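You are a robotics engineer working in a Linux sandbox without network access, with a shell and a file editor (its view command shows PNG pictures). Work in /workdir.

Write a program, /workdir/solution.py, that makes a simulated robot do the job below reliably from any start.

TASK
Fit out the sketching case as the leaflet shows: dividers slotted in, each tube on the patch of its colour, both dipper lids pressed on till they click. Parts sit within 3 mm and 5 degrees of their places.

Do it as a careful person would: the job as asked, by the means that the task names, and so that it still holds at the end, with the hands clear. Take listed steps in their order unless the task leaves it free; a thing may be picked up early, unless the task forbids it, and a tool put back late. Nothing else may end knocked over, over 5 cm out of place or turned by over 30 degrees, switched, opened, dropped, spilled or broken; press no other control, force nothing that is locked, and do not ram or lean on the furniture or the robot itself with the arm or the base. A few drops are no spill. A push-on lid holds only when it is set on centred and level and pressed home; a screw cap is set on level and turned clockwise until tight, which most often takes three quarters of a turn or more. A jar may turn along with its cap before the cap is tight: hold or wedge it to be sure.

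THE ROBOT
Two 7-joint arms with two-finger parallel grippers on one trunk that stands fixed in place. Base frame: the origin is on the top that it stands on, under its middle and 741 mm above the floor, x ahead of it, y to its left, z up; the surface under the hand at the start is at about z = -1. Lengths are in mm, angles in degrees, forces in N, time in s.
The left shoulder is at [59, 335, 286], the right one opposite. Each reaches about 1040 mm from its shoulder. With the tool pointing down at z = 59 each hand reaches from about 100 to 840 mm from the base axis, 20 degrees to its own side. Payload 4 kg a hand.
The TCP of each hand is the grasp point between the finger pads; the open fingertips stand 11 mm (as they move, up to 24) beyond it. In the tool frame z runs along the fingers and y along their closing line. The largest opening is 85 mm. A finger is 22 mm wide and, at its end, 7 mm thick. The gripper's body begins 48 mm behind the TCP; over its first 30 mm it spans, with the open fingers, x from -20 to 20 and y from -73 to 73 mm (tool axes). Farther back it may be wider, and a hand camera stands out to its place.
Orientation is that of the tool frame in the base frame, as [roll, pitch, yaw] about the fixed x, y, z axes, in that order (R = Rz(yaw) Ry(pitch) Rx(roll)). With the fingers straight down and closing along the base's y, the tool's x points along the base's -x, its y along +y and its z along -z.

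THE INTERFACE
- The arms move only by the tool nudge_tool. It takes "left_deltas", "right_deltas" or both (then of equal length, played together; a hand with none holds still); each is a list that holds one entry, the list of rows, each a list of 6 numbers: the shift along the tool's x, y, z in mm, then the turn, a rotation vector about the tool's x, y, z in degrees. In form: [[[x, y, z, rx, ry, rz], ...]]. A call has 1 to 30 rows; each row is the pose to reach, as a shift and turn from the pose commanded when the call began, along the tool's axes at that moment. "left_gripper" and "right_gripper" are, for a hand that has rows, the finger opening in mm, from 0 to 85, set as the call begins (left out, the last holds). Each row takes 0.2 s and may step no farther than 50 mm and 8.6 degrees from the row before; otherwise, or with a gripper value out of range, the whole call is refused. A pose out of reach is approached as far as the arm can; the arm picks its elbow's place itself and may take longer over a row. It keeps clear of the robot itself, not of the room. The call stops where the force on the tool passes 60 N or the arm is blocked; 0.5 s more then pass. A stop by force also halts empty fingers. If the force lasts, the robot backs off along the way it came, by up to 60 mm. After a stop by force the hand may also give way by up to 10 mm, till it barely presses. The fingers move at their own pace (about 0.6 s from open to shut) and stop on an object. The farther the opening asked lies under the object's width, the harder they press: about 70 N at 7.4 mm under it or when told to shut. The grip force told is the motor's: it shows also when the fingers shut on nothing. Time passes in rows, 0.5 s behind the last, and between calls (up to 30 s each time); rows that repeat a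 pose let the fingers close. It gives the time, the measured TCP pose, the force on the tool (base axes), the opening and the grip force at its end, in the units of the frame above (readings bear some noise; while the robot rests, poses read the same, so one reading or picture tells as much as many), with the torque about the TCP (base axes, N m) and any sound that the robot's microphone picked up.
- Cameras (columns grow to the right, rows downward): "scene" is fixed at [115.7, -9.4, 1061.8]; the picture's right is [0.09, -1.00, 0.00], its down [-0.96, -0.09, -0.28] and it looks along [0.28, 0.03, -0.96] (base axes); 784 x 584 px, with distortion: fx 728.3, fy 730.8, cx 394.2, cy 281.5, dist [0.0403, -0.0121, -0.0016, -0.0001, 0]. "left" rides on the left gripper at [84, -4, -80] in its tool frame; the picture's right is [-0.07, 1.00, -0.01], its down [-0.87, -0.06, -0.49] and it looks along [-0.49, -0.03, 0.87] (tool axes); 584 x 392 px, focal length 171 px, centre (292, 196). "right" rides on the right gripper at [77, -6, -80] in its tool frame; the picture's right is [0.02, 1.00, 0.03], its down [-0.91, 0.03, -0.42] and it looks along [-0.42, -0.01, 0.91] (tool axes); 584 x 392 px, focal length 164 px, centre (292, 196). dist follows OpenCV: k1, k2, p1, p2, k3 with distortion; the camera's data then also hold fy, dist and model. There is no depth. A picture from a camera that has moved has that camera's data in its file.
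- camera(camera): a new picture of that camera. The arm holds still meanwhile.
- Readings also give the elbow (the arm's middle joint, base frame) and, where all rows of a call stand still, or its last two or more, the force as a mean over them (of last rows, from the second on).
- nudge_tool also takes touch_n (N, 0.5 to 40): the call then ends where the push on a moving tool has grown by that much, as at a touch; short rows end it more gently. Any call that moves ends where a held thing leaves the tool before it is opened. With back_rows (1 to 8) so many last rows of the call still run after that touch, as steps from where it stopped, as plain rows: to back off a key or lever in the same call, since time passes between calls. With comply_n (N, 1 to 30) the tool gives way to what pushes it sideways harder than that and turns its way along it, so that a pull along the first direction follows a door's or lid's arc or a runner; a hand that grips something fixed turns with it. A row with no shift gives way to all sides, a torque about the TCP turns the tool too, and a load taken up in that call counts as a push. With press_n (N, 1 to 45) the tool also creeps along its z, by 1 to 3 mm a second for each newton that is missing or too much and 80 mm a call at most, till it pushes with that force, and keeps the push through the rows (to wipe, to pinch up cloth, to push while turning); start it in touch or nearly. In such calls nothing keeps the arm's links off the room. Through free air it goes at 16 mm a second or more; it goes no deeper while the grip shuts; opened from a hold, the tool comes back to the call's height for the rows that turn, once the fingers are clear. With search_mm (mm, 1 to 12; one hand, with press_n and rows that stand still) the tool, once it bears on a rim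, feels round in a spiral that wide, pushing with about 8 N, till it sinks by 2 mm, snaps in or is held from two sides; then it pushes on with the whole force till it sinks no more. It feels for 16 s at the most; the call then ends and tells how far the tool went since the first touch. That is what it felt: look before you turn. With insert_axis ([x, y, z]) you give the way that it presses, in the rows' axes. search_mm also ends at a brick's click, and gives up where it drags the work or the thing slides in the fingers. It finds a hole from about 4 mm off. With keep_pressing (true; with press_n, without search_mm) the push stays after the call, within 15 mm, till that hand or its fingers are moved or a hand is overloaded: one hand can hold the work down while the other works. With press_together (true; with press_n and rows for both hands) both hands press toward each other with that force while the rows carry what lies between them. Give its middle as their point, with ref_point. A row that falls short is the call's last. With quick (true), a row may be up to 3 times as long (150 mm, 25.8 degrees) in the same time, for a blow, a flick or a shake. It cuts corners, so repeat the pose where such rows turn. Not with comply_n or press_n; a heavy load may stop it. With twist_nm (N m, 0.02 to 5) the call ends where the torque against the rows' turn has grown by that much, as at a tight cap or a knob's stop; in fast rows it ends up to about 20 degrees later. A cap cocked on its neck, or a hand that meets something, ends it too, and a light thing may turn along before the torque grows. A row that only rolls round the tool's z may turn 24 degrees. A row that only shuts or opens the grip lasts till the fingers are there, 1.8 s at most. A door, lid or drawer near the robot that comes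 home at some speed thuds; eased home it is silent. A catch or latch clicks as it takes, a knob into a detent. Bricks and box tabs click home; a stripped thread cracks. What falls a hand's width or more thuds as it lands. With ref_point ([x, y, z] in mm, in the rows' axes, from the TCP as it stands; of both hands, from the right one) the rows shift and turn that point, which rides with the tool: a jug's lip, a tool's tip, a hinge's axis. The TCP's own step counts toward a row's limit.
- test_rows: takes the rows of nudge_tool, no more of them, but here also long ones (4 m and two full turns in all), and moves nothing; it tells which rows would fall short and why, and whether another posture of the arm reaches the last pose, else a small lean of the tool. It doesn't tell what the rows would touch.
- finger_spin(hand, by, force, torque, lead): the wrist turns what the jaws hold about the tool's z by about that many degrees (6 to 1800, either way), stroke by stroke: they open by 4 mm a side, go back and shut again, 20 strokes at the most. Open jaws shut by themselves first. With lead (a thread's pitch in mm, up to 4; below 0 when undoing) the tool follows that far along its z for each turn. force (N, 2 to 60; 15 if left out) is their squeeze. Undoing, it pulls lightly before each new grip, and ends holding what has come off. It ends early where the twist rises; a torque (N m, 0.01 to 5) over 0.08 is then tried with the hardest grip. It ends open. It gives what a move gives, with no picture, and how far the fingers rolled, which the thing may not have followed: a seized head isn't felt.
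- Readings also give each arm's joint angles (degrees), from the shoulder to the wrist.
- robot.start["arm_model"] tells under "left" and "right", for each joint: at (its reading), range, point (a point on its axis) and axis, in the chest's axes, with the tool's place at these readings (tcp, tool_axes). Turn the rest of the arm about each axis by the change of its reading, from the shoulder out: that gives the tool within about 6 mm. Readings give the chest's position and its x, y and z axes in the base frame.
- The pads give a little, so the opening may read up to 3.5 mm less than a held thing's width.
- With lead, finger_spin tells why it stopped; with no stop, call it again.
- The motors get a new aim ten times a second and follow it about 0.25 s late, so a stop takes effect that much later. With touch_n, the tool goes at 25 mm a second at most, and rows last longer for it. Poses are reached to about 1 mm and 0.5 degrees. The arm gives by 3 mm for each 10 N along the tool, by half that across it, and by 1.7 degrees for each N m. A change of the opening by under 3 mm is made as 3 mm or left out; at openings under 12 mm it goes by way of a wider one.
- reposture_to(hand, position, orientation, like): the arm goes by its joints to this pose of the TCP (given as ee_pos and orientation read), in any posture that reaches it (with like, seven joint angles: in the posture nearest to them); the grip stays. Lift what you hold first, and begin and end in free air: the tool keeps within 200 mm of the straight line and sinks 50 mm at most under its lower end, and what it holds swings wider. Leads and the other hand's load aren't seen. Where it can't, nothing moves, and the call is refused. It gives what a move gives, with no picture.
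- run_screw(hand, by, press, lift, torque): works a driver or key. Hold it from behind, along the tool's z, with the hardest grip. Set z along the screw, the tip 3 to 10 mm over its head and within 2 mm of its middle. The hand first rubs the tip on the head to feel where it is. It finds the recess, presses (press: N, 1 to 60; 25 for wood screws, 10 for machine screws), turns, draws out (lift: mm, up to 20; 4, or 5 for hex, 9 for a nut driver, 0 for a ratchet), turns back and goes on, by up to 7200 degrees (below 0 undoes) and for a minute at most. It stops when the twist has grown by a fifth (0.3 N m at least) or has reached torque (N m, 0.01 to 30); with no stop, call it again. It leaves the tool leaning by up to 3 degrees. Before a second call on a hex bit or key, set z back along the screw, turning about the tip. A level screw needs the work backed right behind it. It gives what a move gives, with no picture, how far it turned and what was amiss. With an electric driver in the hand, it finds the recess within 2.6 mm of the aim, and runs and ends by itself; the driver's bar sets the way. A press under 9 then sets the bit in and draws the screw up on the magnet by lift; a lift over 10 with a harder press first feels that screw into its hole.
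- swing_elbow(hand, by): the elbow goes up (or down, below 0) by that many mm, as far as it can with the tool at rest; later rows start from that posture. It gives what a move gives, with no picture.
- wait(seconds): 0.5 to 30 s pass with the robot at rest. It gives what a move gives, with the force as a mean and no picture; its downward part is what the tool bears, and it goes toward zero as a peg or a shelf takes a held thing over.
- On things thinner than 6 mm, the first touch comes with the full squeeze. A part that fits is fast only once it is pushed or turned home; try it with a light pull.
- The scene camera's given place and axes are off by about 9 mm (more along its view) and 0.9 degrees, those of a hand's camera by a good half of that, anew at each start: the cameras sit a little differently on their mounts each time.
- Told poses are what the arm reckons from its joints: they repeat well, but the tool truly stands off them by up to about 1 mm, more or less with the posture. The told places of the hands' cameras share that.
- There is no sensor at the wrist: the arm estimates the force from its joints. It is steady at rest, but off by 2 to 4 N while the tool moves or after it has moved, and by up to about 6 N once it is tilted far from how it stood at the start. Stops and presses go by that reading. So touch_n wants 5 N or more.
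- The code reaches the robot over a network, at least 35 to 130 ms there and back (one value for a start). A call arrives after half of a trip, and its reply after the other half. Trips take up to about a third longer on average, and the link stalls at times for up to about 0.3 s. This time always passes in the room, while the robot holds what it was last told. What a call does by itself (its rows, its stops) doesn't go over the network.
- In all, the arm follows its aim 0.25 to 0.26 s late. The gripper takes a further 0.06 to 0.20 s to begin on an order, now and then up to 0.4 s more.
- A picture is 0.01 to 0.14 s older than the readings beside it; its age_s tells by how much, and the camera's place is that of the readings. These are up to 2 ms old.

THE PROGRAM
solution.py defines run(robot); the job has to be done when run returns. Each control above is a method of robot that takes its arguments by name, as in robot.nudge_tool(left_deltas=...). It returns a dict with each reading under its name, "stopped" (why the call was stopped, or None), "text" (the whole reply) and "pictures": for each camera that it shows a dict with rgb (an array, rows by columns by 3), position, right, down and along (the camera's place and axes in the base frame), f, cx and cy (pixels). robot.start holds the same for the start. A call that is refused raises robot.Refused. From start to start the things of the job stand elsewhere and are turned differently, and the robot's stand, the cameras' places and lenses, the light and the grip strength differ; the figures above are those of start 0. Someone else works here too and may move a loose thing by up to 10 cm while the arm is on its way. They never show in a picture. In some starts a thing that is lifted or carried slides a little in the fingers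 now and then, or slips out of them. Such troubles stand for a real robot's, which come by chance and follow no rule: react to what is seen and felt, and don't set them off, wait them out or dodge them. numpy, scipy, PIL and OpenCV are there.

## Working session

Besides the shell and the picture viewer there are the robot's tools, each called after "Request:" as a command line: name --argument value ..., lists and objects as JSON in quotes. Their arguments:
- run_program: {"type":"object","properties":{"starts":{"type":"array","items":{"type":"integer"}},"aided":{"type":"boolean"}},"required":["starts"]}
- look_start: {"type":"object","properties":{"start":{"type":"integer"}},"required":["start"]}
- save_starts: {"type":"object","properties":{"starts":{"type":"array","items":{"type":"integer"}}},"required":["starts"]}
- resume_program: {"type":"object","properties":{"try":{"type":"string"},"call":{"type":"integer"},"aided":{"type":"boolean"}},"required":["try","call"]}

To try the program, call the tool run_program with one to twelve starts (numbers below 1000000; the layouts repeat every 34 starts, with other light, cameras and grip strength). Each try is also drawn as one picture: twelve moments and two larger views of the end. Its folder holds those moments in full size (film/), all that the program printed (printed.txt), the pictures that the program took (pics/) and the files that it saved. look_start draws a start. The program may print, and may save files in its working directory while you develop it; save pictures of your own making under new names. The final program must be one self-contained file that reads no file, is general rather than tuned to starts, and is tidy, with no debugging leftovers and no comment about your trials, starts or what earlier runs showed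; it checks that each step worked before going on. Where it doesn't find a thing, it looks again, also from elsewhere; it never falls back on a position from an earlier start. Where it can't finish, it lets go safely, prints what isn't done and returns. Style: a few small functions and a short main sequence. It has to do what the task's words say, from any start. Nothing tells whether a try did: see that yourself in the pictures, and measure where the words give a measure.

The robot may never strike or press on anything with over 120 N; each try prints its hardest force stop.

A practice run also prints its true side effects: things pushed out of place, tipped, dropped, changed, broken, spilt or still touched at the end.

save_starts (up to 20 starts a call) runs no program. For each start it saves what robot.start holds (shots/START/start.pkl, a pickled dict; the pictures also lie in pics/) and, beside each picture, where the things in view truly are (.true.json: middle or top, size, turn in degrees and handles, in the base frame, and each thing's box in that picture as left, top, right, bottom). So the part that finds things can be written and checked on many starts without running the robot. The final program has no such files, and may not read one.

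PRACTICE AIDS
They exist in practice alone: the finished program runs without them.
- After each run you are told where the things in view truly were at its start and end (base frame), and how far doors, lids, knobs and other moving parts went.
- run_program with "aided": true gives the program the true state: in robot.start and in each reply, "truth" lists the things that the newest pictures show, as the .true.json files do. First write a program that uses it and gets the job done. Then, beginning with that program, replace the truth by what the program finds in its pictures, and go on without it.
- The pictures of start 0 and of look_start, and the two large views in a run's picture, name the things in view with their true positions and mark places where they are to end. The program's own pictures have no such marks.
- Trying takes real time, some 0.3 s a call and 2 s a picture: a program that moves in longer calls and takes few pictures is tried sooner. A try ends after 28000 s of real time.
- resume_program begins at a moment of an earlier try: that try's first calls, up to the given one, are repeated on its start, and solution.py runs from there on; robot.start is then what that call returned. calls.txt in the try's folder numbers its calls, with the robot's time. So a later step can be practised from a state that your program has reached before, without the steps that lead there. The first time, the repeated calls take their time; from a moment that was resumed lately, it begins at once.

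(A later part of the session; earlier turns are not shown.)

```bash
cd /workdir && cat src/c_parts.py src/e_arm.py
```

```text
# ---------------------------------------------------------------- the kit, at a scale of 1
# The case's frame lies in the middle of its floor, x away from the handle, y toward the yellow patch.

PAINTS = ('yellow', 'red', 'blue', 'green', 'white')
COLUMNS = 52.56 * np.array([2, 1, 0, -1, -2])
SHORT_SLOTS = 52.56 * np.array([-1.5, -.5, .5, 1.5])
LONG_SLOTS, SHORT_NOTCHES, BRUSH_RESTS = (.93, -52.73), (-24.45, -78.08), (-71.43, -93.5)
TUBE_ROW, CELL_ROW, WALL_TOP, BOARD, TABLE = 55.64, -25.9, 28.57, -5.5, -17.3


def spans(half_length, gaps, half_gap):
    ends = sorted([-half_length, *(gap + side * half_gap for gap in gaps for side in (-1, 1)), half_length])
    return list(zip(ends[::2], ends[1::2]))


def lying(*rings):
    return lathe(*rings, sides=16)[:, [2, 0, 1]]


def divider(colour, half_length, notches, side, chamfer):
    """A plate with notches in its upper (side 1) or lower (side -1) edge."""
    solids = [(colour, box([-half_length, half_length], [-1.9, 1.9], [-11.2 * side, -.55 * side]))]
    for a, b in spans(half_length, notches, 2.68):
        cut_a, cut_b = (chamfer * (side < 0 or abs(end) < half_length) for end in (a, b))
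        outline = [(a, -.55), (b, -.55), (b, 9.2), (b - cut_b, 11.2), (a + cut_a, 11.2), (a, 9.2)]
        solids.append((colour, [(x, y, side * z) for x, z in outline for y in (-1.9, 1.9)]))
    return solids


def empty_case():
    height = [.25, WALL_TOP]
    walls = [box(xs, [-134.28, 134.28], height) for xs in ([-118.69, -108.48], [113.2, 118.69])]
    walls += [box([108.48, 113.2], ys, height) for ys in spans(134.28, SHORT_SLOTS, 2.62)]
    for side in (-1, 1):
        walls.append(box([-118.69, 118.69], [side * 134.28, side * 139.89], height))
        walls += [box(xs, [side * 129.57, side * 134.28], height) for xs in spans(108.48, LONG_SLOTS, 2.62)]
    rests = [np.r_[box([x], [y - 3.9, y + 3.9], [.2, 13.6]), box([x + side * 10.1], [y - 3.9, y + 3.9], [.2, 23.1])]
             for x in BRUSH_RESTS for y in (-49.9, 49.9) for side in (-1, 1)]
    floor, handle = box([-108, 108], [-129, 129], [BOARD, -.7]), box([-143, -119.5], [-46, 46], [7, 16])
    return ([('walnut', wall) for wall in walls] + PATCHES + [('beech', rest) for rest in rests]
            + [(None, floor), (None, handle)])


def tube(paint):
    rings = (-46, 16.8, 1), (-39.3, 16.8, 1), (3.6, 13.3, 9.25), (16.7, 12.7, 11.2), (28.7, 12.1)
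    body = [(colour, lying(a, (b[0] - .1, *b[1:]))) for colour, a, b in zip(('white', paint) * 2, rings, rings[1:])]
    if paint == 'white':
        body = [(paint, lying(*rings[:2])), (paint, lying(*rings[1:]))]
    return body[::-1] + [(None, lying((28.7, 11.6), (33.1, 7.15))), ('black', lying((33.2, 7.35), (45.7, 7.35)))]


PATCHES = [(paint, box(TUBE_ROW + np.array([-46.33, 46.33]), [y - 18.98, y + 18.98], [-.04, 0]))
           for paint, y in zip(PAINTS, COLUMNS)]
GROUND = [(None, box([-195.5, 168.5], [-385, 385], [TABLE, BOARD])), ('birch', box([-900, 900], [-450, 450], [-60, TABLE]))]
SOLIDS = {
    'long divider': divider('birch', 133, SHORT_SLOTS, 1, .85),
    'short divider': divider('beech', 86.43, SHORT_NOTCHES, -1, 1.75),
    'brush': [('maroon', lying((-81.5, 3.4), (-72, 4.55), (15, 4.5), (33.6, 4.1))),
              ('brass', lying((33.7, 4.2), (60.6, 3.25))), ('beech', lying((60.6, 3.25), (70, 3.25), (81.2, .3)))],
    **{paint + ' tube': tube(paint) for paint in PAINTS},
    'soap': [('pink', lathe((-12.25, 18.6), (-9.75, 21.08), (9.75, 21.08), (12.25, 18.6)))],
    'tape': [('teal', lathe((-11.15, 20.95), (11.15, 20.95))), ('walnut', lathe((11.2, 12.7), (11.24, 12.7)))],
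    'sponge': [('orange', lathe((-13.3, 18.15), (-10.3, 21.15), (10.3, 21.15), (13.3, 18.15)))],
    'lid': [('black', lathe((-5.9, 21.2), (5.88, 20.95))), ('steel', lathe((5.86, 21), (5.9, 21)))],
    'dipper': [('steel', lathe((-15.6, 20), (8.9, 20.2), (10.4, 17.6))), ('steel', lathe((10.4, 17.6), (15.6, 17.6))),
               ('steel', lathe((15.65, 16.1), (15.69, 16.1)))]}
GRIPS = {  # squeeze below the width; then, best first: heights of the fingertips, places along the part, rolls
    'long divider': (9, (-3,), (0, -52, 52), (0, 5, 10, 15)), 'short divider': (9, (-3,), (6, 25, -4), (0, 4, 8, 11, 14, 18)),
    'brush': (4, (-3.5,), (0, 15, -15, 30), (0,)), 'tube': (3.5, (-4.5,), (22, 14, 0, -12, -24), (0, 12, 24, 36)),
    'dipper': (3.5, (3.4,), (0,), (0,)), 'lid': (3.5, (-3.4,), (0,), (0,)), 'soap': (3.5, (4.7,), (0,), (0,)),
    'tape': (3.5, (6,), (0,), (0,)), 'sponge': (4.5, (4.8,), (0,), (0,))}


class Grasp:
    """A way to hold a part: the tool's pose on the part, the width between the pads, the part's pose in the tool."""

    def __init__(self, kind, tips, roll, attitude, cost):
        points = moved(inverse(tips @ turn(x=roll) @ attitude), kind.points)
        flat = kind.family == 'divider'
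        self.width = 2 * kind.half[1] if flat else np.ptp(points[(abs(points[:, 0]) < 11) & (points[:, 2] < 0), 1])
        back = attitude @ shift(z=-fingertip(self.width))
        self.tool, self.cost = tips @ turn(x=roll) @ back, cost
        self.held = inverse(tips @ back if flat else self.tool)  # a flat part comes to lie against the pads
        self.spare = flat * abs(roll) / 3


class Kind(Shape):
    """One sort of part at the kit's scale: how it rests, which turns leave it the same, how it can be held."""

    def __init__(self, name, scale):
        super().__init__(SOLIDS[name], scale)
        self.name, self.family, self.half = name, name.split()[-1], self.corners.max(0)
        self.round = self.family not in ('divider', 'tube', 'brush')
        slope = turn(y=-10 if self.family == 'tube' else 0)
        self.rest = self.resting(slope)
        spins = range(0, 360, 15 if self.round else 180 if name == 'long divider' else 360)
        rolls = range(0, 360, 15 if name == 'brush' else 360 if self.family in ('divider', 'dipper', 'lid') else 180)
        self.symmetries = [turn(z=spin) @ turn(x=roll) for spin in spins for roll in rolls]
        self.notches = scale * {'long divider': box(SHORT_SLOTS, [0], [6]),
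                                'short divider': box(SHORT_NOTCHES, [0], [-4])}.get(name, np.zeros((0, 3)))
        self.fixable = np.array([1, 1, 1, name != 'brush', 1, not self.round]) + 1e-3
        self.squeeze, (height,), places, rolls = GRIPS.get(name) or GRIPS[self.family]
        self.grasps = [Grasp(self, shift(along * scale, 0, height * scale) @ inverse(slope), roll,
                             pointing_down(azimuth, pitch), 2 * rank + abs(pitch) / 3 + abs(roll) / 3)
                       for rank, along in enumerate(places) for azimuth in (0, 180)[:2 - self.round]
                       for pitch in (0, -15, 15, -30, 30) for roll in {*rolls, *np.negative(rolls)}]

    def resting(self, attitude):
        return shift(z=-moved(attitude, self.corners)[:, 2].min()) @ attitude


class Seat:
    """Where a part belongs in the case's frame, and where it was found once it had been put there."""

    def __init__(self, kind, pose):
        self.kind, self.pose, self.found = kind, pose, None


def leaflet(scale):
    """The seats in the order of the leaflet's steps."""
    kinds = {name: Kind(name, scale) for name in SOLIDS}

    def seat(name, x, y, z=0., yaw=0.):
        return Seat(kinds[name], shift(x * scale, y * scale, z * scale) @ turn(z=yaw) @ kinds[name].rest)
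    return ([seat('long divider', x, 0, yaw=90) for x in LONG_SLOTS]
            + [seat('short divider', 25.36, y) for y in SHORT_SLOTS]
            + [seat(paint + ' tube', TUBE_ROW, y) for paint, y in zip(PAINTS, COLUMNS)][::-1]
            + [seat('dipper', CELL_ROW, y) for y in COLUMNS[:2]]
            + [seat('lid', CELL_ROW, y, 21) for y in COLUMNS[:2]]
            + [seat(name, CELL_ROW, y) for name, y in zip(('soap', 'tape', 'sponge'), COLUMNS[::-1])]
            + [seat('brush', x, 0, 14.7, -90) for x in BRUSH_RESTS])


# ---------------------------------------------------------------- the arms

WRIST = np.array([[0, 0, -310, 52], [0, 0, -255, 46], [0, 0, -205, 46], [0, 0, -160, 46], [0, 0, -110, 40],
                  [45, 0, -185, 45], [92, -4, -92, 26]], float)  # balls round the wrist and camera: x, y, z, radius
POST = np.array([[0, 0, 10, 55], [0, 0, 70, 60], [-20, 0, 200, 40], [-40, 0, 320, 40]], float)
FINGER = Shape([('black', [(x, y, z) for x in (-half, half) for y, z in outline]) for half, outline in (
    (11, [(0, 0), (7, 0), (7, -37), (0, -37)]), (7, [(7.1, -.5), (11.5, -4), (13.5, -8), (14, -30)]),
    (15, [(14.1, -30), (33, -42), (7, -42)]))])


def pointing_down(azimuth, lean=0.):
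    """The tool's attitude with its camera on the side of that azimuth, leaning toward the camera."""
    return turn(z=azimuth) @ turn(y=-lean) @ turn(x=180)


def finger_points(opening, finger=FINGER.points):
    """Points on the outside of the fingers and their links, in the tool's frame."""
    knuckle = box([-15, 15], [61.5 + .14 * opening], [-63, -72])
    points = np.r_[finger + [0, opening / 2, fingertip(opening)], knuckle]
    return np.r_[points, points * [1, -1, 1]]


def gap(balls, others):
    return (norm(balls[:, None, :3] - others[:, :3]) - balls[:, None, 3] - others[:, 3]).min()


class Arm:
    """One arm: its readings, its model, and moves that keep clear of the room and of the other arm."""

    def __init__(self, robot, name):
        self.robot, self.name, self.side, self.lens = robot, name, 1 if name == 'left' else -1, Lens()
        self.model = {key: np.array(value, float) for key, value in robot.start['arm_model'][name].items()}
        self.chest = np.array(robot.start['chest position'])
        self.shoulder = self.chest + self.model['point'][0]
        self.column = np.array([[*self.shoulder[:2], z, 50] for z in range(0, 300, 35)])
        self.room = self.clutter = self.partner = self.held = None
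        self.read(robot.start)

    def read(self, reply):
        def own(key):
            return np.array(reply[f'{self.name}_{key}'], float)
        self.pose = shift(*own('ee_pos'))
        self.pose[:3, :3] = Rotation.from_euler('xyz', own('orientation'), degrees=True).as_matrix()
        self.joints, self.force, self.torque = own('joint angles'), own('contact_force'), own('ft_torque')
        self.opening, self.squeeze = float(own('width')), float(own('finger_force'))
        self.stopped, self.text = reply['stopped'], reply['text']
        trace(self, reply)  #D

    def view_from(self, picture):
        return View(picture, self.pose, self.opening, self.lens)

    def picture(self):
        view = self.view_from(self.robot.camera(camera=self.name)['pictures'][self.name])
        record(self, view)  #D
        return view

    def chain(self, joints):
        """The tool's pose, and a point on each joint's axis with its direction."""
        pose, points, axes = shift(*self.chest), [], []
        for point, axis, angle in zip(self.model['point'], self.model['axis'], joints - self.model['at']):
            points.append(moved(pose, point))
            axes.append(pose[:3, :3] @ axis)
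            pose = pose @ shift(*point) @ turn(*axis * angle) @ shift(*-point)
        tool = shift(*self.model['tcp'])
        tool[:3, :3] = self.model['tool_axes'].T
        return pose @ tool, np.array(points), np.array(axes)

    def solve(self, pose, joints):
        """Joint angles near the given ones that reach the pose well inside their ranges, or None."""
        mobility = np.array([1, 1, .2, 1, .7, 1, 1])
        for _ in range(20):
            tool, points, axes = self.chain(joints)
            error = np.r_[pose[:3, 3] - tool[:3, 3], 300 * np.radians(rotvec(pose @ inverse(tool)))]
            if norm(error) < .5:
                joints = wrap(joints)
                low, high = self.model['range'].T
                return joints if (joints > low + [4, 4, 4, 16, 4, 4, 4]).all() and (joints < high - 4).all() else None
            jacobian = np.r_[np.cross(axes, tool[:3, 3] - points).T, 300 * axes.T] * mobility
            step = jacobian.T @ np.linalg.solve(jacobian @ jacobian.T + 50 * np.eye(6), error)
            joints = joints + np.degrees(mobility * step) * min(1, .5 / abs(step).max())
        return None

    def balls(self, joints, opening=None):
        """Balls that cover the arm's links, and balls that cover the hand and what it holds."""
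        tool, points, _ = self.chain(joints)
        links = np.c_[np.r_[np.linspace(points[1], points[3], 8)[2:], np.linspace(points[3], points[5], 6)],
                      np.linspace(62, 48, 12)]
        fine = finger_points(opening or self.opening, FINGER.corners)
        if self.held:
            fine = np.r_[fine, moved(self.held.pose, self.held.shape.corners)]
        return links, np.c_[moved(tool, np.r_[WRIST[:, :3], fine]), np.r_[WRIST[:, 3], np.zeros(len(fine))]]

    def clearances(self, joints, opening=None):
        """The free space round the links and round the hand."""
        robot = np.vstack([*self.partner.balls(self.partner.joints), self.partner.column, POST])
        links, hand = self.balls(joints, opening)
        return [min((self.room.distance(balls[:, :3]) - balls[:, 3]).min(), gap(balls, others) - 12)
                for balls, others in ((links, robot), (hand, np.r_[robot, self.column]))]

    def posture(self, pose, margin=15, opening=None):
        """Joint angles that reach the pose with that much free space, or None."""
        azimuth = heading(moved(pose, WRIST[0, :3]) - self.shoulder)
        upright = turn(*swing(pose[:3, 2], -UP)) @ pose
        roll = self.side * wrap(azimuth - heading(upright[:, 0]))
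        best, most = None, 5
        for twist in (0, 15, -20, 35, -40, 55):
            joints = self.solve(pose, np.array([-self.side * azimuth - .8 * twist, 35, twist, 100, 0, 45, roll]))
            if joints is not None:
                links, hand = self.clearances(joints, opening)
                if hand < margin:
                    return None
                if links > most:
                    best, most = joints, links
                if most > 45:
                    break
        return best

    def way_is_free(self, *stops):
        def free_space(joints):
            hand = self.balls(joints)[1]
            return np.r_[self.clearances(joints), (self.clutter.distance(hand[:, :3]) - hand[:, 3]).min()]
        needed = np.minimum(np.minimum(free_space(stops[0]), free_space(stops[-1])) - 2, [25, 15, 5])
        return all((free_space(joints) > needed).all() for a, b in zip(stops, stops[1:])
                   for joints in np.linspace(a, b, int(abs(b - a).max() / 6) + 3))

    def raised(self, joints):
        higher = self.solve(shift(z=90) @ self.chain(joints)[0], joints)
        return joints if higher is None else higher

    def routes(self, goal):
        """Ways to a posture: the direct one first, then from above, then by places over the middle of the work."""
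        yield [goal]
        up, over = self.raised(self.joints), self.raised(goal)
        yield from ([(up + over) / 2, goal], [up, over, goal])
        for place in ((0, 60, 170), (-60, -120, 170), (-60, 0, 260), (-60, 120, 380), (0, -150, 380)):
            point = moved(self.room.pose, place)
            hub = self.posture(shift(*point) @ pointing_down(heading(point - self.shoulder)))
            if hub is not None:
                first, last = np.r_[hub[:6], self.joints[6]], np.r_[hub[:6], goal[6]]
                yield from ([(first + last) / 2, goal], [first, last, goal], [up, first, last, over, goal])

    def travel(self, pose, joints=None):
        """Go through free air to a pose."""
        joints = self.posture(pose) if joints is None else joints
        if joints is None:
            raise Trouble('the place is out of reach')
        if abs(joints - self.joints).max() < 12 and self.way_is_free(self.joints, joints):
            return self.move(pose)
        for route in self.routes(joints):
            if self.way_is_free(self.joints, *route):
                try:
                    for stop in route:
                        self.reposture(pose if stop is joints else self.chain(stop)[0], stop)
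                    return None
                except self.robot.Refused as refusal:
                    log('refused', refusal)  #D
                    continue
        raise Trouble('the arm has no free way')

    def reposture(self, pose, joints):
        angles = Rotation.from_matrix(pose[:3, :3]).as_euler('xyz', degrees=True)
        self.read(self.robot.reposture_to(hand=self.name, position=pose[:3, 3].tolist(),
                                          orientation=angles.tolist(), like=joints.tolist()))
        if self.stopped:
            raise Trouble(self.stopped)

    def play(self, rows, **options):
        self.read(self.robot.nudge_tool(**{self.name + '_deltas': [np.array(rows).tolist()]}, **options))

    def feel(self, *poses, speed=200., **options):
        """Go straight through the poses, as far as the tool gets."""
        rows = []
        for start, goal in zip((self.pose, *poses), poses):
            step = difference(start, goal)
            count = min(int(max(norm(step[:3]) / (.2 * speed), norm(step[3:]) / 8)) + 1, 29 // len(poses))
            rows += [difference(self.pose, nudged(start, step * (k + 1) / count)) for k in range(count)]
        self.play(rows + rows[-1:], **options)

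    def move(self, *poses, **options):
        """Go straight through the poses, to the end."""
        self.feel(*poses, **options)
        if self.stopped or norm(difference(self.pose, poses[-1])[:3]) > 15:
            raise Trouble(self.stopped or 'the arm fell short')

    def grip(self, opening):
        self.play(np.zeros((1, 6)), **{self.name + '_gripper': float(np.clip(opening, 0, 85))})

    def look(self, target, distance, azimuth, lean=0., spread=(0, 30, -30, 60, -60, 100, -100, 140, -140)):
        """A picture of a point from about that side, as a list that is empty if no such pose is in reach."""
        for extra in spread:
            pose = shift(*target) @ pointing_down(azimuth + extra, lean) @ shift(.17 * distance - 80, 0, 80 - distance)
            joints = self.posture(pose, 20)
            if joints is not None:
                self.travel(pose, joints)
                return [self.picture()]
        return []
```

```bash
cd /workdir && cat src/d_search.py src/f_bench.py; cat lib.py ed.py build.py mont.py
```

```text
# ---------------------------------------------------------------- finding parts

GRID = 1.5


def edge_field(image, noise):
    """The edges of an image as two maps (cosine and sine of twice their direction), fading out at the noise."""
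    gx, gy = (cv2.Sobel(image, -1, 1 - k, k, scale=.25).reshape(*image.shape[:2], -1) for k in (0, 1))
    energy = (gx * gx + gy * gy).sum(2) + noise ** 2
    return [(gx * gx - gy * gy).sum(2) / energy, 2 * (gx * gy).sum(2) / energy]


class Plans:
    """Edges and colours in level planes round a frame, as a mean over views: sharp for what lies in the plane."""

    def __init__(self, views, frame, extent):
        xs, ys = np.meshgrid(*(np.arange(-half, half, GRID) for half in extent))
        self.views, self.frame, self.points, self.made = views, frame, np.dstack([xs, ys, 0 * xs]), {}

    def at(self, height, colours):
        key = round(height), *colours
        if key not in self.made:
            points = moved(self.frame @ shift(z=height), self.points)
            coarse, total, weights = points[2::5, 2::5], 0, .05
            for view in self.views:
                rays = view.pose[:3, 3] - coarse
                seen = view.sees(coarse.reshape(-1, 3)).reshape(coarse.shape[:2])
                weight = cv2.resize(np.float32(seen * ramp(rays[..., 2] / norm(rays) ** 3, 2e-6, 2e-5)), points.shape[1::-1])
                rgb = view.colours(view.project(points))
                total = total + weight * np.array(edge_field(rgb, 12) + [likeness(rgb, colour) for colour in colours])
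                weights = weights + weight
            self.made[key] = np.float32(total / weights)
        return self.made[key]


def correlate(maps, filters):
    return sum(cv2.filter2D(m, -1, f, borderType=cv2.BORDER_CONSTANT) for m, f in zip(maps, filters))


def templates(shape, colours, attitude):
    """What the plan maps should show of a shape in that attitude, as one filter for each map."""
    half = int(norm(shape.corners).max() / GRID) + 6
    masks, edges = {colour: np.zeros((2 * half + 1,) * 2, np.float32) for colour in colours}, 0
    for colour, hull in zip(shape.colours, shape.hulls):
        if colour in masks:
            mask = np.zeros((2 * half + 1,) * 2, np.uint8)
            corners = np.int32(16 * (moved(attitude, hull.points)[:, :2] / GRID + half))
            mask = np.float32(cv2.fillConvexPoly(mask, cv2.convexHull(corners), 255, cv2.LINE_AA, 4)) / 255
            masks[colour], edges = np.maximum(masks[colour], mask), edges + np.array(edge_field(mask, .7))
    filters, area = list(edges / np.hypot(*edges).sum()), sum(mask.sum() ** .5 for mask in masks.values())
    for colour, mask in masks.items():
        ring = cv2.dilate(mask, np.ones((9, 9))) - mask
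        contrast = 0 if colour == 'steel' else .7
        filters.append((mask / mask.sum() - contrast * ring / ring.sum()) * mask.sum() ** .5 / area)
    return filters


def stances(kind, scale, fallen):
    """The poses over a point of the board that a part may have: as it is laid out, or after a fall."""
    if kind.family in ('divider', 'brush') and not fallen:
        yaws, height = ((0,), 13) if kind.family == 'divider' else ((-90, 90), 8)
        return [shift(z=height * scale) @ turn(z=yaw + skew) for yaw in yaws for skew in np.arange(-12, 12.1, 1.5)]
    if kind.round:
        poses = [kind.rest] + [turn(z=yaw) @ kind.resting(turn(y=90)) for yaw in range(0, 360 * fallen, 20)]
    elif kind.family == 'divider':
        poses = [turn(z=yaw) @ kind.resting(turn(x=roll)) for roll in (0, 90) for yaw in range(0, 180, 2)]
    else:
        poses = [turn(z=yaw) @ kind.rest for yaw in range(0, 360, 15 if kind.family == 'tube' else 4)]
    return [shift(z=level * scale) @ pose for level in (TABLE, BOARD, 6, 22)[:2 + 2 * fallen] for pose in poses]


def sightings(kind, plans, poses):
    """Likely poses of a part, best first."""
    colours = sorted({colour for colour in kind.colours if colour})
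    scores = []
    for pose in poses:
        top = moved(pose, kind.corners)[:, 2].max()
        maps = plans.at(top if kind.round or kind.family == 'divider' else pose[2, 3], colours)
        scores.append(correlate(maps, templates(kind, colours, pose)))
    best, which = np.max(scores, 0), np.argmax(scores, 0)
    while best.max() > .12:
        peak = np.unravel_index(best.argmax(), best.shape)
        pose = shift(*plans.points[peak]) @ poses[which[peak]]
        STATE['score'] = best[peak]  #D
        yield plans.frame @ pose
        offsets = (plans.points - plans.points[peak]) @ pose[:3, :3]
        best[(abs(offsets) < .6 * kind.half + 8).all(2)] = 0


def nearest_views(views, point, count=6):
    seeing = [view for view in views if view.sees(point + box([-12, 12], [-12, 12], [0])).all()]
    return sorted(seeing, key=lambda view: norm(view.pose[:3, 3] - point))[:count]


def settled(kind, pose, ground):
    """The pose in which a part would rest there, be it level or leaning over the board's edge."""
    pose, (low, high) = inverse(ground.pose) @ pose, ground.shape.hulls[0].points[[0, -1]]
    for step in (4, .5):
        leans = Rotation.from_rotvec(step * box(range(-8, 9), range(-8, 9), [0]), degrees=True).as_matrix()
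        points = kind.points @ (leans @ pose[:3, :3]).transpose(0, 2, 1) + pose[:3, 3]
        on_board = ((points > low) & (points < high))[..., :2].all(2)
        rises = (np.where(on_board, high[2], low[2]) - points[..., 2]).max(1)
        pose[:3, :3] = leans[rises.argmin()] @ pose[:3, :3]
        pose[2, 3] += rises.min()
    return ground.pose @ pose


def best_of(things):
    return max(things, key=lambda thing: thing.support)


def notch_contrast(kind, pose, views):
    """How much the places where a divider would have its notches differ from the wood beside them."""
    total = 0
    for view, notch in itertools.product(views, kind.notches):
        face = np.sign(moved(inverse(pose), view.pose[:3, 3])[1]) * kind.half[1]
        spots = moved(pose, notch + box([0, -5.5, 5.5], [face], [0]))
        if view.sees(spots).all():
            rgb = view.colours(view.project(spots)[None])[0]
            total += norm(rgb[1:] - rgb[0]).min()
    return total


def identify(kind, pose, views, ground, others):
    """The best fit of a part near a pose; one that rests on the ground is preferred."""
    def resting_near(start):
        return fit(kind, settled(kind, start, ground), views, kind.fixable * [8, 8, .3, .5, .5, 10], (4, 3, 2, 1.5), others)

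    def free_near(start, reaches):
        return fit(kind, start, views, kind.fixable * [8, 8, 6, 12, 12, 10], reaches, others)
    pivot = shift(*moved(pose, [0, 0, kind.half[2] * kind.round]))
    steps = [(0, 0, 0), *box([-3.5, 3.5], [-3.5, 3.5], [0])]
    leans = [(0, 0, 0), *np.r_[ground.pose[:3, :2].T, -ground.pose[:3, :2].T] * min(20, 900 / kind.half[0])]
    resting = resting_near(best_of(resting_near(shift(*step) @ pose) for step in steps).pose)
    leaning = [free_near(pivot @ turn(*lean) @ inverse(pivot) @ pose, (7, 5, 3, 2)) for lean in leans]
    free = free_near(best_of([resting] + leaning).pose, (3, 2, 2, 1.5))
    STATE['both'] = np.array([resting.support, free.support])  #D
    part = resting if resting.support > .9 * free.support else free
    if kind.family == 'divider':
        ways = [part.pose @ turn(*half_turn) for half_turn in 180 * np.eye(4)[:, :3]]
        STATE['notch'] = np.array([notch_contrast(kind, way, views) for way in ways]).round()  #D
        part = free_near(max(ways, key=lambda way: notch_contrast(kind, way, views)), (3, 2, 1.5))
    return part


# ---------------------------------------------------------------- the bench

ROOM = Shape([  # what the arms keep out of, round the middle of the board: wall, leaflet, cabinet
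    (None, box([-2000, 2000], [432, 900], [-900, 2000])),
    (None, np.r_[box([195, 440], [-265, 265], [TABLE]), box([328, 410], [-265, 265], [262])]),
    (None, box([120, 900], [-1200, -475], [-900, 170]))])
CLUTTER = Shape([(None, box([-900, 900], [-900, 900], [-100, 42]))])
OPEN_VIEWS = [(160, -60, 90), (190, -200, 90), (190, -330, 90), (60, -330, 90), (60, -200, 90), (-70, -200, 90),
              (-70, -330, 90), (-190, -310, 90), (-200, -180, 90), (-190, -50, 90)]  # x, y, the camera's side
RACK_VIEWS = [(-190, 50, 90), (160, 70, 90), (30, 210, 90), (70, 200, -90), (30, 310, -90), (-130, 280, -90), (-110, 170, -90)]
SEEN_WELL = .3


def spot_case(view):
    """A score and a rough pose for the case, from its coloured patches in one picture."""
    patches, plans, found = Shape(PATCHES[:4]), Plans([view], shift(450, 0, 12), (400, 400)), []
    for yaw in (*range(-15, 16, 3), *range(165, 196, 3)):
        score = correlate(plans.at(0, PAINTS[:4])[2:], templates(patches, PAINTS[:4], turn(z=yaw))[2:])
        peak = np.unravel_index(score.argmax(), score.shape)
        found.append((score[peak], plans.frame @ shift(*plans.points[peak]) @ turn(z=yaw)))
    return max(found, key=lambda entry: entry[0])


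class Bench:
    """The arms, the case and the parts, as far as they are known."""

    def __init__(self, robot):
        self.arms = left, right = Arm(robot, 'left'), Arm(robot, 'right')
        left.partner, right.partner = right, left
        score, pose = max((spot_case(arm.view_from(robot.start['pictures'][arm.name])) for arm in self.arms),
                          key=lambda entry: entry[0])
        log('spot', score, pose[:3, 3], heading(pose[:, 0]))  #D
        self.scale, self.case = 1., Thing(None, pose)
        self.set_board(pose)
        self.rack_arm, self.open_arm = (left, right) if pose[0, 0] > 0 else (right, left)
        self.ground, self.seats, self.loose, self.last_place = None, [], [], pose[:3, 3]
        self.outward = heading(pose[:, 0] * np.sign(pose[0, 0]))

    def set_board(self, pose):
        self.board = shift(*pose[:3, 3]) @ turn(z=heading(pose[:, 0]))
        for arm in self.arms:
            arm.room, arm.clutter = Thing(ROOM, self.board), Thing(CLUTTER, self.board)

    def park(self, arm):
        """Take an arm up and aside, out of the other one's way."""
        along = moved(inverse(self.board), arm.shoulder)[0] + 350 * np.sign(self.board[0, 0])
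        place = moved(self.board, [along, 310 if arm is self.rack_arm else -400, 320])
        if norm(place - arm.pose[:3, 3]) > 10:
            arm.travel(shift(*place) @ pointing_down(self.outward))

    def calibrate(self, arm):
        """Look at the empty case from all sides, to learn its place and size and how the camera sits."""
        target = moved(self.case.pose, [35, 15, 0])
        azimuth, views = heading(target - arm.shoulder), []
        for distance, side, lean in ((260, 130, 10), (170, 90, 25), (170, 20, -10), (200, -60, 25), (170, -100, 0),
                                     (190, -150, 20)):
            views += arm.look(target, distance, azimuth - arm.side * side, lean)
        case, scale = calibrate(PATCHES[:4], self.scale, self.case.pose, views, (20, 14, 10, 6, 4),
                                [30, 30, 15, .01, .01, 5, 4, 4, 6, .5, .5, .5, .002])
        case, scale = calibrate(PATCHES[:4], scale, case.pose, views, (4, 3, 2),
                                [30, 30, 15, .1, .1, 5, 8, 8, 12, 1, 1, 1, .1])
        white = moved(case.pose, scale * box(np.linspace(15, 85, 8), [-95, -100, -105], [0]))
        seen = np.median([view.colours(view.project(white)[None])[0] for view in views], (0, 1))
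        arm.lens.balance = np.float32([185, 180, 170] / seen)
        self.case, self.scale = calibrate(empty_case(), scale, case.pose, views, (3, 2, 2, 1.5, 1.5),
                                          [30, 30, 15, .1, .1, 5, 8, 8, 12, 1, 1, 1, .1])
        log('cal', arm.name, len(views), self.case.position, rotvec(self.case.pose), '%.4f' % self.scale, difference(np.eye(4), arm.lens.mount), seen)  #D
        return views

    def take_stock(self):
        """Learn where the case and all the parts are."""
        views = []
        for arm in (self.open_arm, self.rack_arm):
            self.park(arm.partner)
            views += self.calibrate(arm)
            self.set_board(self.case.pose)
            views += self.survey(arm)
        self.ground, self.seats = Thing(Shape(GROUND, self.scale), self.board), leaflet(self.scale)
        self.search(Plans(views, self.board, (320, 450)), fallen=False)

    def survey(self, arm, turned=0):
        views = []
        for x, y, azimuth in RACK_VIEWS if arm is self.rack_arm else OPEN_VIEWS:
            views += arm.look(moved(self.board, [x, y, 0]), 195, heading(self.board[:, 0]) + azimuth + turned)
        return views

    def placed(self):
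        return [Thing(seat.kind, self.case.pose @ seat.found) for seat in self.seats if seat.found is not None]

    def around(self, point, reach=100, but=None):
        """The known things near a point."""
        return [thing for thing in (self.case, *self.loose, *self.placed())
                if thing is not but and thing.distance(point[None])[0] < reach]

    def missing(self, kind):
        return (sum(seat.kind is kind and seat.found is None for seat in self.seats)
                - sum(part.shape is kind for part in self.loose))

    def search(self, plans, fallen):
        """Add the parts that are missing and show in the plans to the known ones."""
        def vacant(pose):
            inside = (abs(moved(inverse(self.case.pose), pose[:3, 3])[:2]) < self.case.shape.corners.max(0)[:2]).all()
            return (fallen or not inside) and not self.around(pose[:3, 3], 1 if fallen else 6)
        for kind in dict.fromkeys(seat.kind for seat in sorted(self.seats, key=lambda s: s.kind.name == 'dipper')):
            if not self.missing(kind):
                continue
            poses, found = itertools.islice(sightings(kind, plans, stances(kind, self.scale, fallen)), 40), []
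            for pose in itertools.islice(filter(vacant, poses), self.missing(kind) + 2):
                views = nearest_views(plans.views, pose[:3, 3])
                if len(views) > 1:
                    found.append(identify(kind, pose, views, self.ground, self.around(pose[:3, 3])))
            for part in sorted(found, key=lambda thing: -thing.support):
                if part.support > SEEN_WELL and self.missing(kind) and vacant(part.pose):
                    self.loose.append(part)
                log('found' if part in self.loose else '  not', told(part, self.board))  #D

    def arms_for(self, point):
        """The arms, the one on the point's side first."""
        return (self.rack_arm, self.open_arm)[::1 if moved(inverse(self.board), point)[1] > 40 else -1]

    def look_for(self, kind, near):
        """Find a lost part: round the place where it was last, then all over the table from two sides."""
        arm = self.arms_for(near)[0]
        self.park(arm.partner)
        arm.grip(85)
        frame = self.board @ shift(*moved(inverse(self.board), near)[:2])
        views = [view for spot in box([-60, 60], [-70, 70], [0])[[0, 1, 3, 2]]
                 for view in arm.look(moved(frame, spot), 210, heading(arm.pose[:, 0]))]
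        for turned in (None, 0, 60):
            for arm in (arm, arm.partner) if turned is not None else ():
                self.park(arm.partner)
                arm.grip(85)
                views += self.survey(arm, turned)
            plans = Plans(views, *((frame, (220, 220)) if turned is None else (self.board, (350, 450))))
            for fallen in (False, True):
                self.search(plans, fallen)
                if not self.missing(kind):
                    return

    def follow_case(self, views, others=()):
        case = fit(self.case.shape, self.case.pose, views, [5, 5, 1, .05, .05, 2], (6, 4, 2, 1.5), [*self.placed(), *others])
        log('case', difference(self.case.pose, case.pose), 'support', case.support)  #D
        if case.support < .2:
            raise Trouble('the case is not where it was')
        self.case = case


import os;os.environ["OPENBLAS_NUM_THREADS"]="1"
import pickle,glob,sys,time
from mont import mont
for f in sorted(glob.glob('/workdir/src/[a-z]_*.py')): exec(compile(open(f).read(),f,'exec'))
np.set_printoptions(suppress=True,precision=2,linewidth=200)
def data(s):
    f=sorted(glob.glob(f'/workdir/runs/0[01]*_start{s}/views.pkl'))[-1]
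    D=pickle.load(open(f,'rb'));D['lens']={h:Lens() for h in ('left','right')};D['V']=[]
    for v in D['views']:
        T=shift(*v['p']);T[:3,:3]=v['R'];w=View(v,T,v['w'],D['lens'][v['hand']]);w.tag=v['tag'];w.hand=v['hand'];D['V'].append(w)
    return D
STARTS=[0,1,2,3,4,5,6,7,8,9,10,11,12,13,19,24]
def draw(view,things,s=2,crop=None,reach=1.5,others=(),size=None):
    pts=[]
    for t in things:
        o=Outline(t,view,reach,others)
        pts+=[(p,(0,255,0) if st>.5 and abs(off)<.7 else (0,0,255)) for p,off,st in zip(o.pixels,o.offset,o.strength)]
    x0,y0,x1,y1=0,0,584,300
    if crop:
        c=view.project(things[0].position);x0,y0=int(c[0]-crop),int(c[1]-crop);x1,y1=x0+2*crop,y0+2*crop
    M=np.float32([[s,0,s*(.5-x0)-.5],[0,s,s*(.5-y0)-.5]])
    im=cv2.warpAffine((view.rgb*view.lens.balance).clip(0,255).astype(np.uint8)[:,:,::-1],M,(int(s*(x1-x0)),int(s*(y1-y0))),flags=cv2.INTER_CUBIC)
    for p,c in pts:
        q=np.round(M@[*p,1]).astype(int);cv2.circle(im,tuple(int(a) for a in q),1 if s>2.5 else 0,c,-1)
    return im
def plane(v,T,ra,rb,res,tick=10,gain=1.):
    A=np.arange(*ra,res);B=np.arange(*rb,res);AA,BB=np.meshgrid(A,B)
    P=moved(T,np.stack([AA,BB,0*AA],-1))
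    vs=v if isinstance(v,list) else [v]
    im=np.mean([w.colours(w.project(P)) for w in vs],0)
    im=(im*gain).clip(0,255).astype(np.uint8)[:,:,::-1].copy()
    if not tick: return im
    for t in range(int(np.ceil(ra[0]/tick))*tick,int(ra[1]),tick):
        u=int(round((t-ra[0])/res));cv2.putText(im,str(t),(u-10,12),0,.35,(0,255,255))
        for t2 in range(int(np.ceil(rb[0]/tick))*tick,int(rb[1]),tick): cv2.circle(im,(u,int(round((t2-rb[0])/res))),1,(255,255,0),-1)
    for t in range(int(np.ceil(rb[0]/tick))*tick,int(rb[1]),tick):
        u=int(round((t-rb[0])/res));cv2.putText(im,str(t),(2,u+4),0,.35,(0,255,255))
    return im
def caldata(s,f='cal2.pkl'):
    D=data(s);cal=pickle.load(open('/workdir/'+f,'rb'));D['case']={};D['sc']={}
    for h in ('left','right'):
        T,sc,m,w=cal[s,h];D['lens'][h].mount=m;D['lens'][h].balance=np.float32(np.array([185,180,170])/w);D['case'][h]=T;D['sc'][h]=sc
    D['rack'],D['loose']=('left','right') if abs(D['yaw'])<90 else ('right','left')
    return D
def dimrows(make,dims,scale,shape):
    """displacement (n,3,k) of the shape's samples per unit of each dim"""
    base=make(**dims);W=[]
    J=np.zeros((len(shape.points),3,len(dims)))
    dS=[[ (np.array(b[1],float)-np.array(a[1],float))/.01*scale for a,b in zip(base,make(**{**dims,k:dims[k]+.01}))] for k in dims]
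    for i,(o,p,d) in enumerate(zip(shape.owner,shape.points,shape.along)):
        C=shape.hulls[o].points;t=(C-p)@d;on=norm(C-p-t[:,None]*d)<1e-4
        a=np.flatnonzero(on&(t<0))[0];b=np.flatnonzero(on&(t>0))[0];f=-t[a]/(t[b]-t[a])
        J[i]=np.array([s[o][a]*(1-f)+s[o][b]*f for s in dS]).T
    return J
def fitdims(make,dims,jobs,reaches,sig=2.,cal=False,fixed=()):
    """jobs: dicts with pose, scale, views, leeway, others"""
    d0=np.array(list(dims.values()),float);dims=dict(dims);K=len(dims)
    sg=np.array([1e-4 if k in fixed else sig for k in dims])
    for reach in reaches:
        H=np.diag(1/sg**2);g=-(np.array(list(dims.values()))-d0)/sg**2;back=[];per=[]
        for j in jobs:
            sh=Shape(make(**dims),j['scale']);th=Thing(sh,j['pose']);J=dimrows(make,dims,j['scale'],sh);j['thing']=th
            O=[Outline(th,v,reach,j.get('others',())) for v in j['views']]
            A=np.vstack([np.c_[sensitivity(th.pose,o.points,o.gradients()),-sensitivity(o.view.pose,o.points,o.gradients()),(o.gradients()*(o.points-th.position)).sum(1)] for o in O])[:,:13 if cal else 6]
            B=np.vstack([np.einsum('nj,njk->nk',o.gradients()@th.pose[:3,:3],J[o.index]) for o in O])
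            r=np.concatenate([o.offset for o in O]);w=np.concatenate([o.length*o.strength*(.3+.7*o.match)/(1+(o.offset/max(.3,reach/5))**2) for o in O])
            N=inverse((A.T*w)@A+np.diag(1/np.square(j['leeway'])));AB=(A.T*w)@B;Ar=(A.T*w)@r
            Hj=(B.T*w)@B-AB.T@N@AB;gj=(B.T*w)@r-AB.T@N@Ar;H+=Hj;g+=gj;back.append((N,AB,Ar));per.append(np.linalg.solve(Hj+np.diag(1/sg**2),gj));j['mad']=np.median(abs(r[w>.1]))
        dd=np.linalg.solve(H,g);dims={k:v+x for (k,v),x in zip(dims.items(),dd)}
        for j,(N,AB,Ar) in zip(jobs,back):
            st=N@(Ar-AB@dd);j['pose']=nudged(j['pose'],st)
            if cal: L=j['views'][0].lens;L.mount=nudged(L.mount,st[6:]);j['scale']*=1+st[12]
    print(' '.join('%s=%.2f(%.2f)'%(k,v,s) for (k,v),s in zip(dims.items(),np.std(per,0))))
    return dims
def aimed(v,p,half,px=300):
    """the view re-aimed at a point, upright"""
    d=unit(p-v.pose[:3,3]);r=unit(np.cross(d,UP));T=shift(*p);T[:3,:3]=np.transpose([r,np.cross(d,r),d])
    return plane(v,T,(-half,half),(-half,half),2*half/px,0,1.15)
def truths(s):
    import json
    out=[]
    for s2 in (s%34,s%34+34):
        for f in glob.glob(f'/workdir/shots/{s2}/pics/*.true.json'):
            d=json.load(open(f));d=d if isinstance(d,list) else d['things']
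            for t in d:
                if not any(t['name']==u['name'] and norm(np.subtract(t['centre'],u['centre']))<15 for u in out) and 'centre' in t: out.append(t)
    return out
def named(name,T): return [t for t in T if all(w in t['name'] for w in name.split()) and (name!='dipper' or 'lid' not in t['name'])]
def log(*a): pass
class Fake:
    class Refused(Exception): pass
    def __init__(s,n): s.start=pickle.load(open(f'/workdir/shots/{n}/start.pkl','rb'));s.start.setdefault('stopped',None);s.start.setdefault('text','')
def fake_moves(hist):
    def rep(self,pose,joints): hist.append((self.name[0],int(abs(joints-self.joints).max())));self.pose,self.joints=pose,joints
    def mv(self,*poses,**k): self.pose=poses[-1];q=self.solve(self.pose,self.joints);self.joints=q if q is not None else self.joints
    Arm.reposture=rep;Arm.move=mv;Arm.picture=lambda self: self.joints
def replay(r):
    """views of a run by call number, and a bench for it"""
    import json
    d=glob.glob(f'/workdir/runs/{r}')[0];S=pickle.load(open(d+'/state.pkl','rb'));L={};V={}
    for h,(m,w) in S['lens'].items(): L[h]=Lens();L[h].mount,L[h].balance=m,w
    class Lazy(dict):
        def __missing__(s,n):
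            i,e=next((i,e) for i,e in enumerate(S['seen']) if e['n']==n);f=sorted(glob.glob(d+'/pics/*.png'),key=lambda f:int(f.split('/')[-1].split('_')[0]))[3+i][:-4];p=json.load(open(f+'.json'));p['rgb']=cv2.imread(f+'.png')[:,:,::-1]
            v=s[n]=View(p,e['tool'],e['w'],L[e['hand']]);v.number=n;v.hand=e['hand'];return v
    b=Bench.__new__(Bench);b.scale=sc=S['scale'];b.board=S['board'];b.case=Thing(Shape(empty_case(),sc),S['case']);b.ground=Thing(Shape(GROUND,sc),b.board);b.seats=leaflet(sc);b.loose=[]
    b.K={x.kind.name:x.kind for x in b.seats};b.V=Lazy();b.N=[e['n'] for e in S['seen']];b.S=S
    return b
def sub(f,a,b):
    f='/workdir/src/'+f+'.py';s=open(f).read();assert s.count(a)==1,(s.count(a),a);open(f,'w').write(s.replace(a,b))
import glob,sys
final='final' in sys.argv
src=''.join(open(f).read() for f in sorted(glob.glob('/workdir/src/[a-z]_*.py')))
for a in sys.argv[1:]:
    if a.endswith('.py'): src+='\n\n'+open(a).read()
if final: src=''.join(l for l in src.splitlines(True) if not l.rstrip().endswith('#D'))
open('/workdir/solution.py','w').write(src.rstrip()+'\n');compile(src,'solution.py','exec');print(len(src.splitlines()),'lines')
import sys, cv2, numpy as np
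def mont(files, cols, out, scale=1.0, labels=None):
    ims=[cv2.imread(f) if isinstance(f,str) else f for f in files]
    ims=[cv2.resize(i,None,fx=scale,fy=scale,interpolation=cv2.INTER_AREA if scale<1 else cv2.INTER_CUBIC) for i in ims]
    h=max(i.shape[0] for i in ims); w=max(i.shape[1] for i in ims)
    rows=(len(ims)+cols-1)//cols
    M=np.zeros((rows*h,cols*w,3),np.uint8)
    for k,i in enumerate(ims):
        if labels: cv2.putText(i,str(labels[k]),(5,20),cv2.FONT_HERSHEY_SIMPLEX,0.7,(0,0,255),2)
        M[k//cols*h:k//cols*h+i.shape[0],k%cols*w:k%cols*w+i.shape[1]]=i
    cv2.imwrite(out,M)
if __name__=='__main__':
    mont(sys.argv[4:],int(sys.argv[2]),sys.argv[1],float(sys.argv[3]))
```

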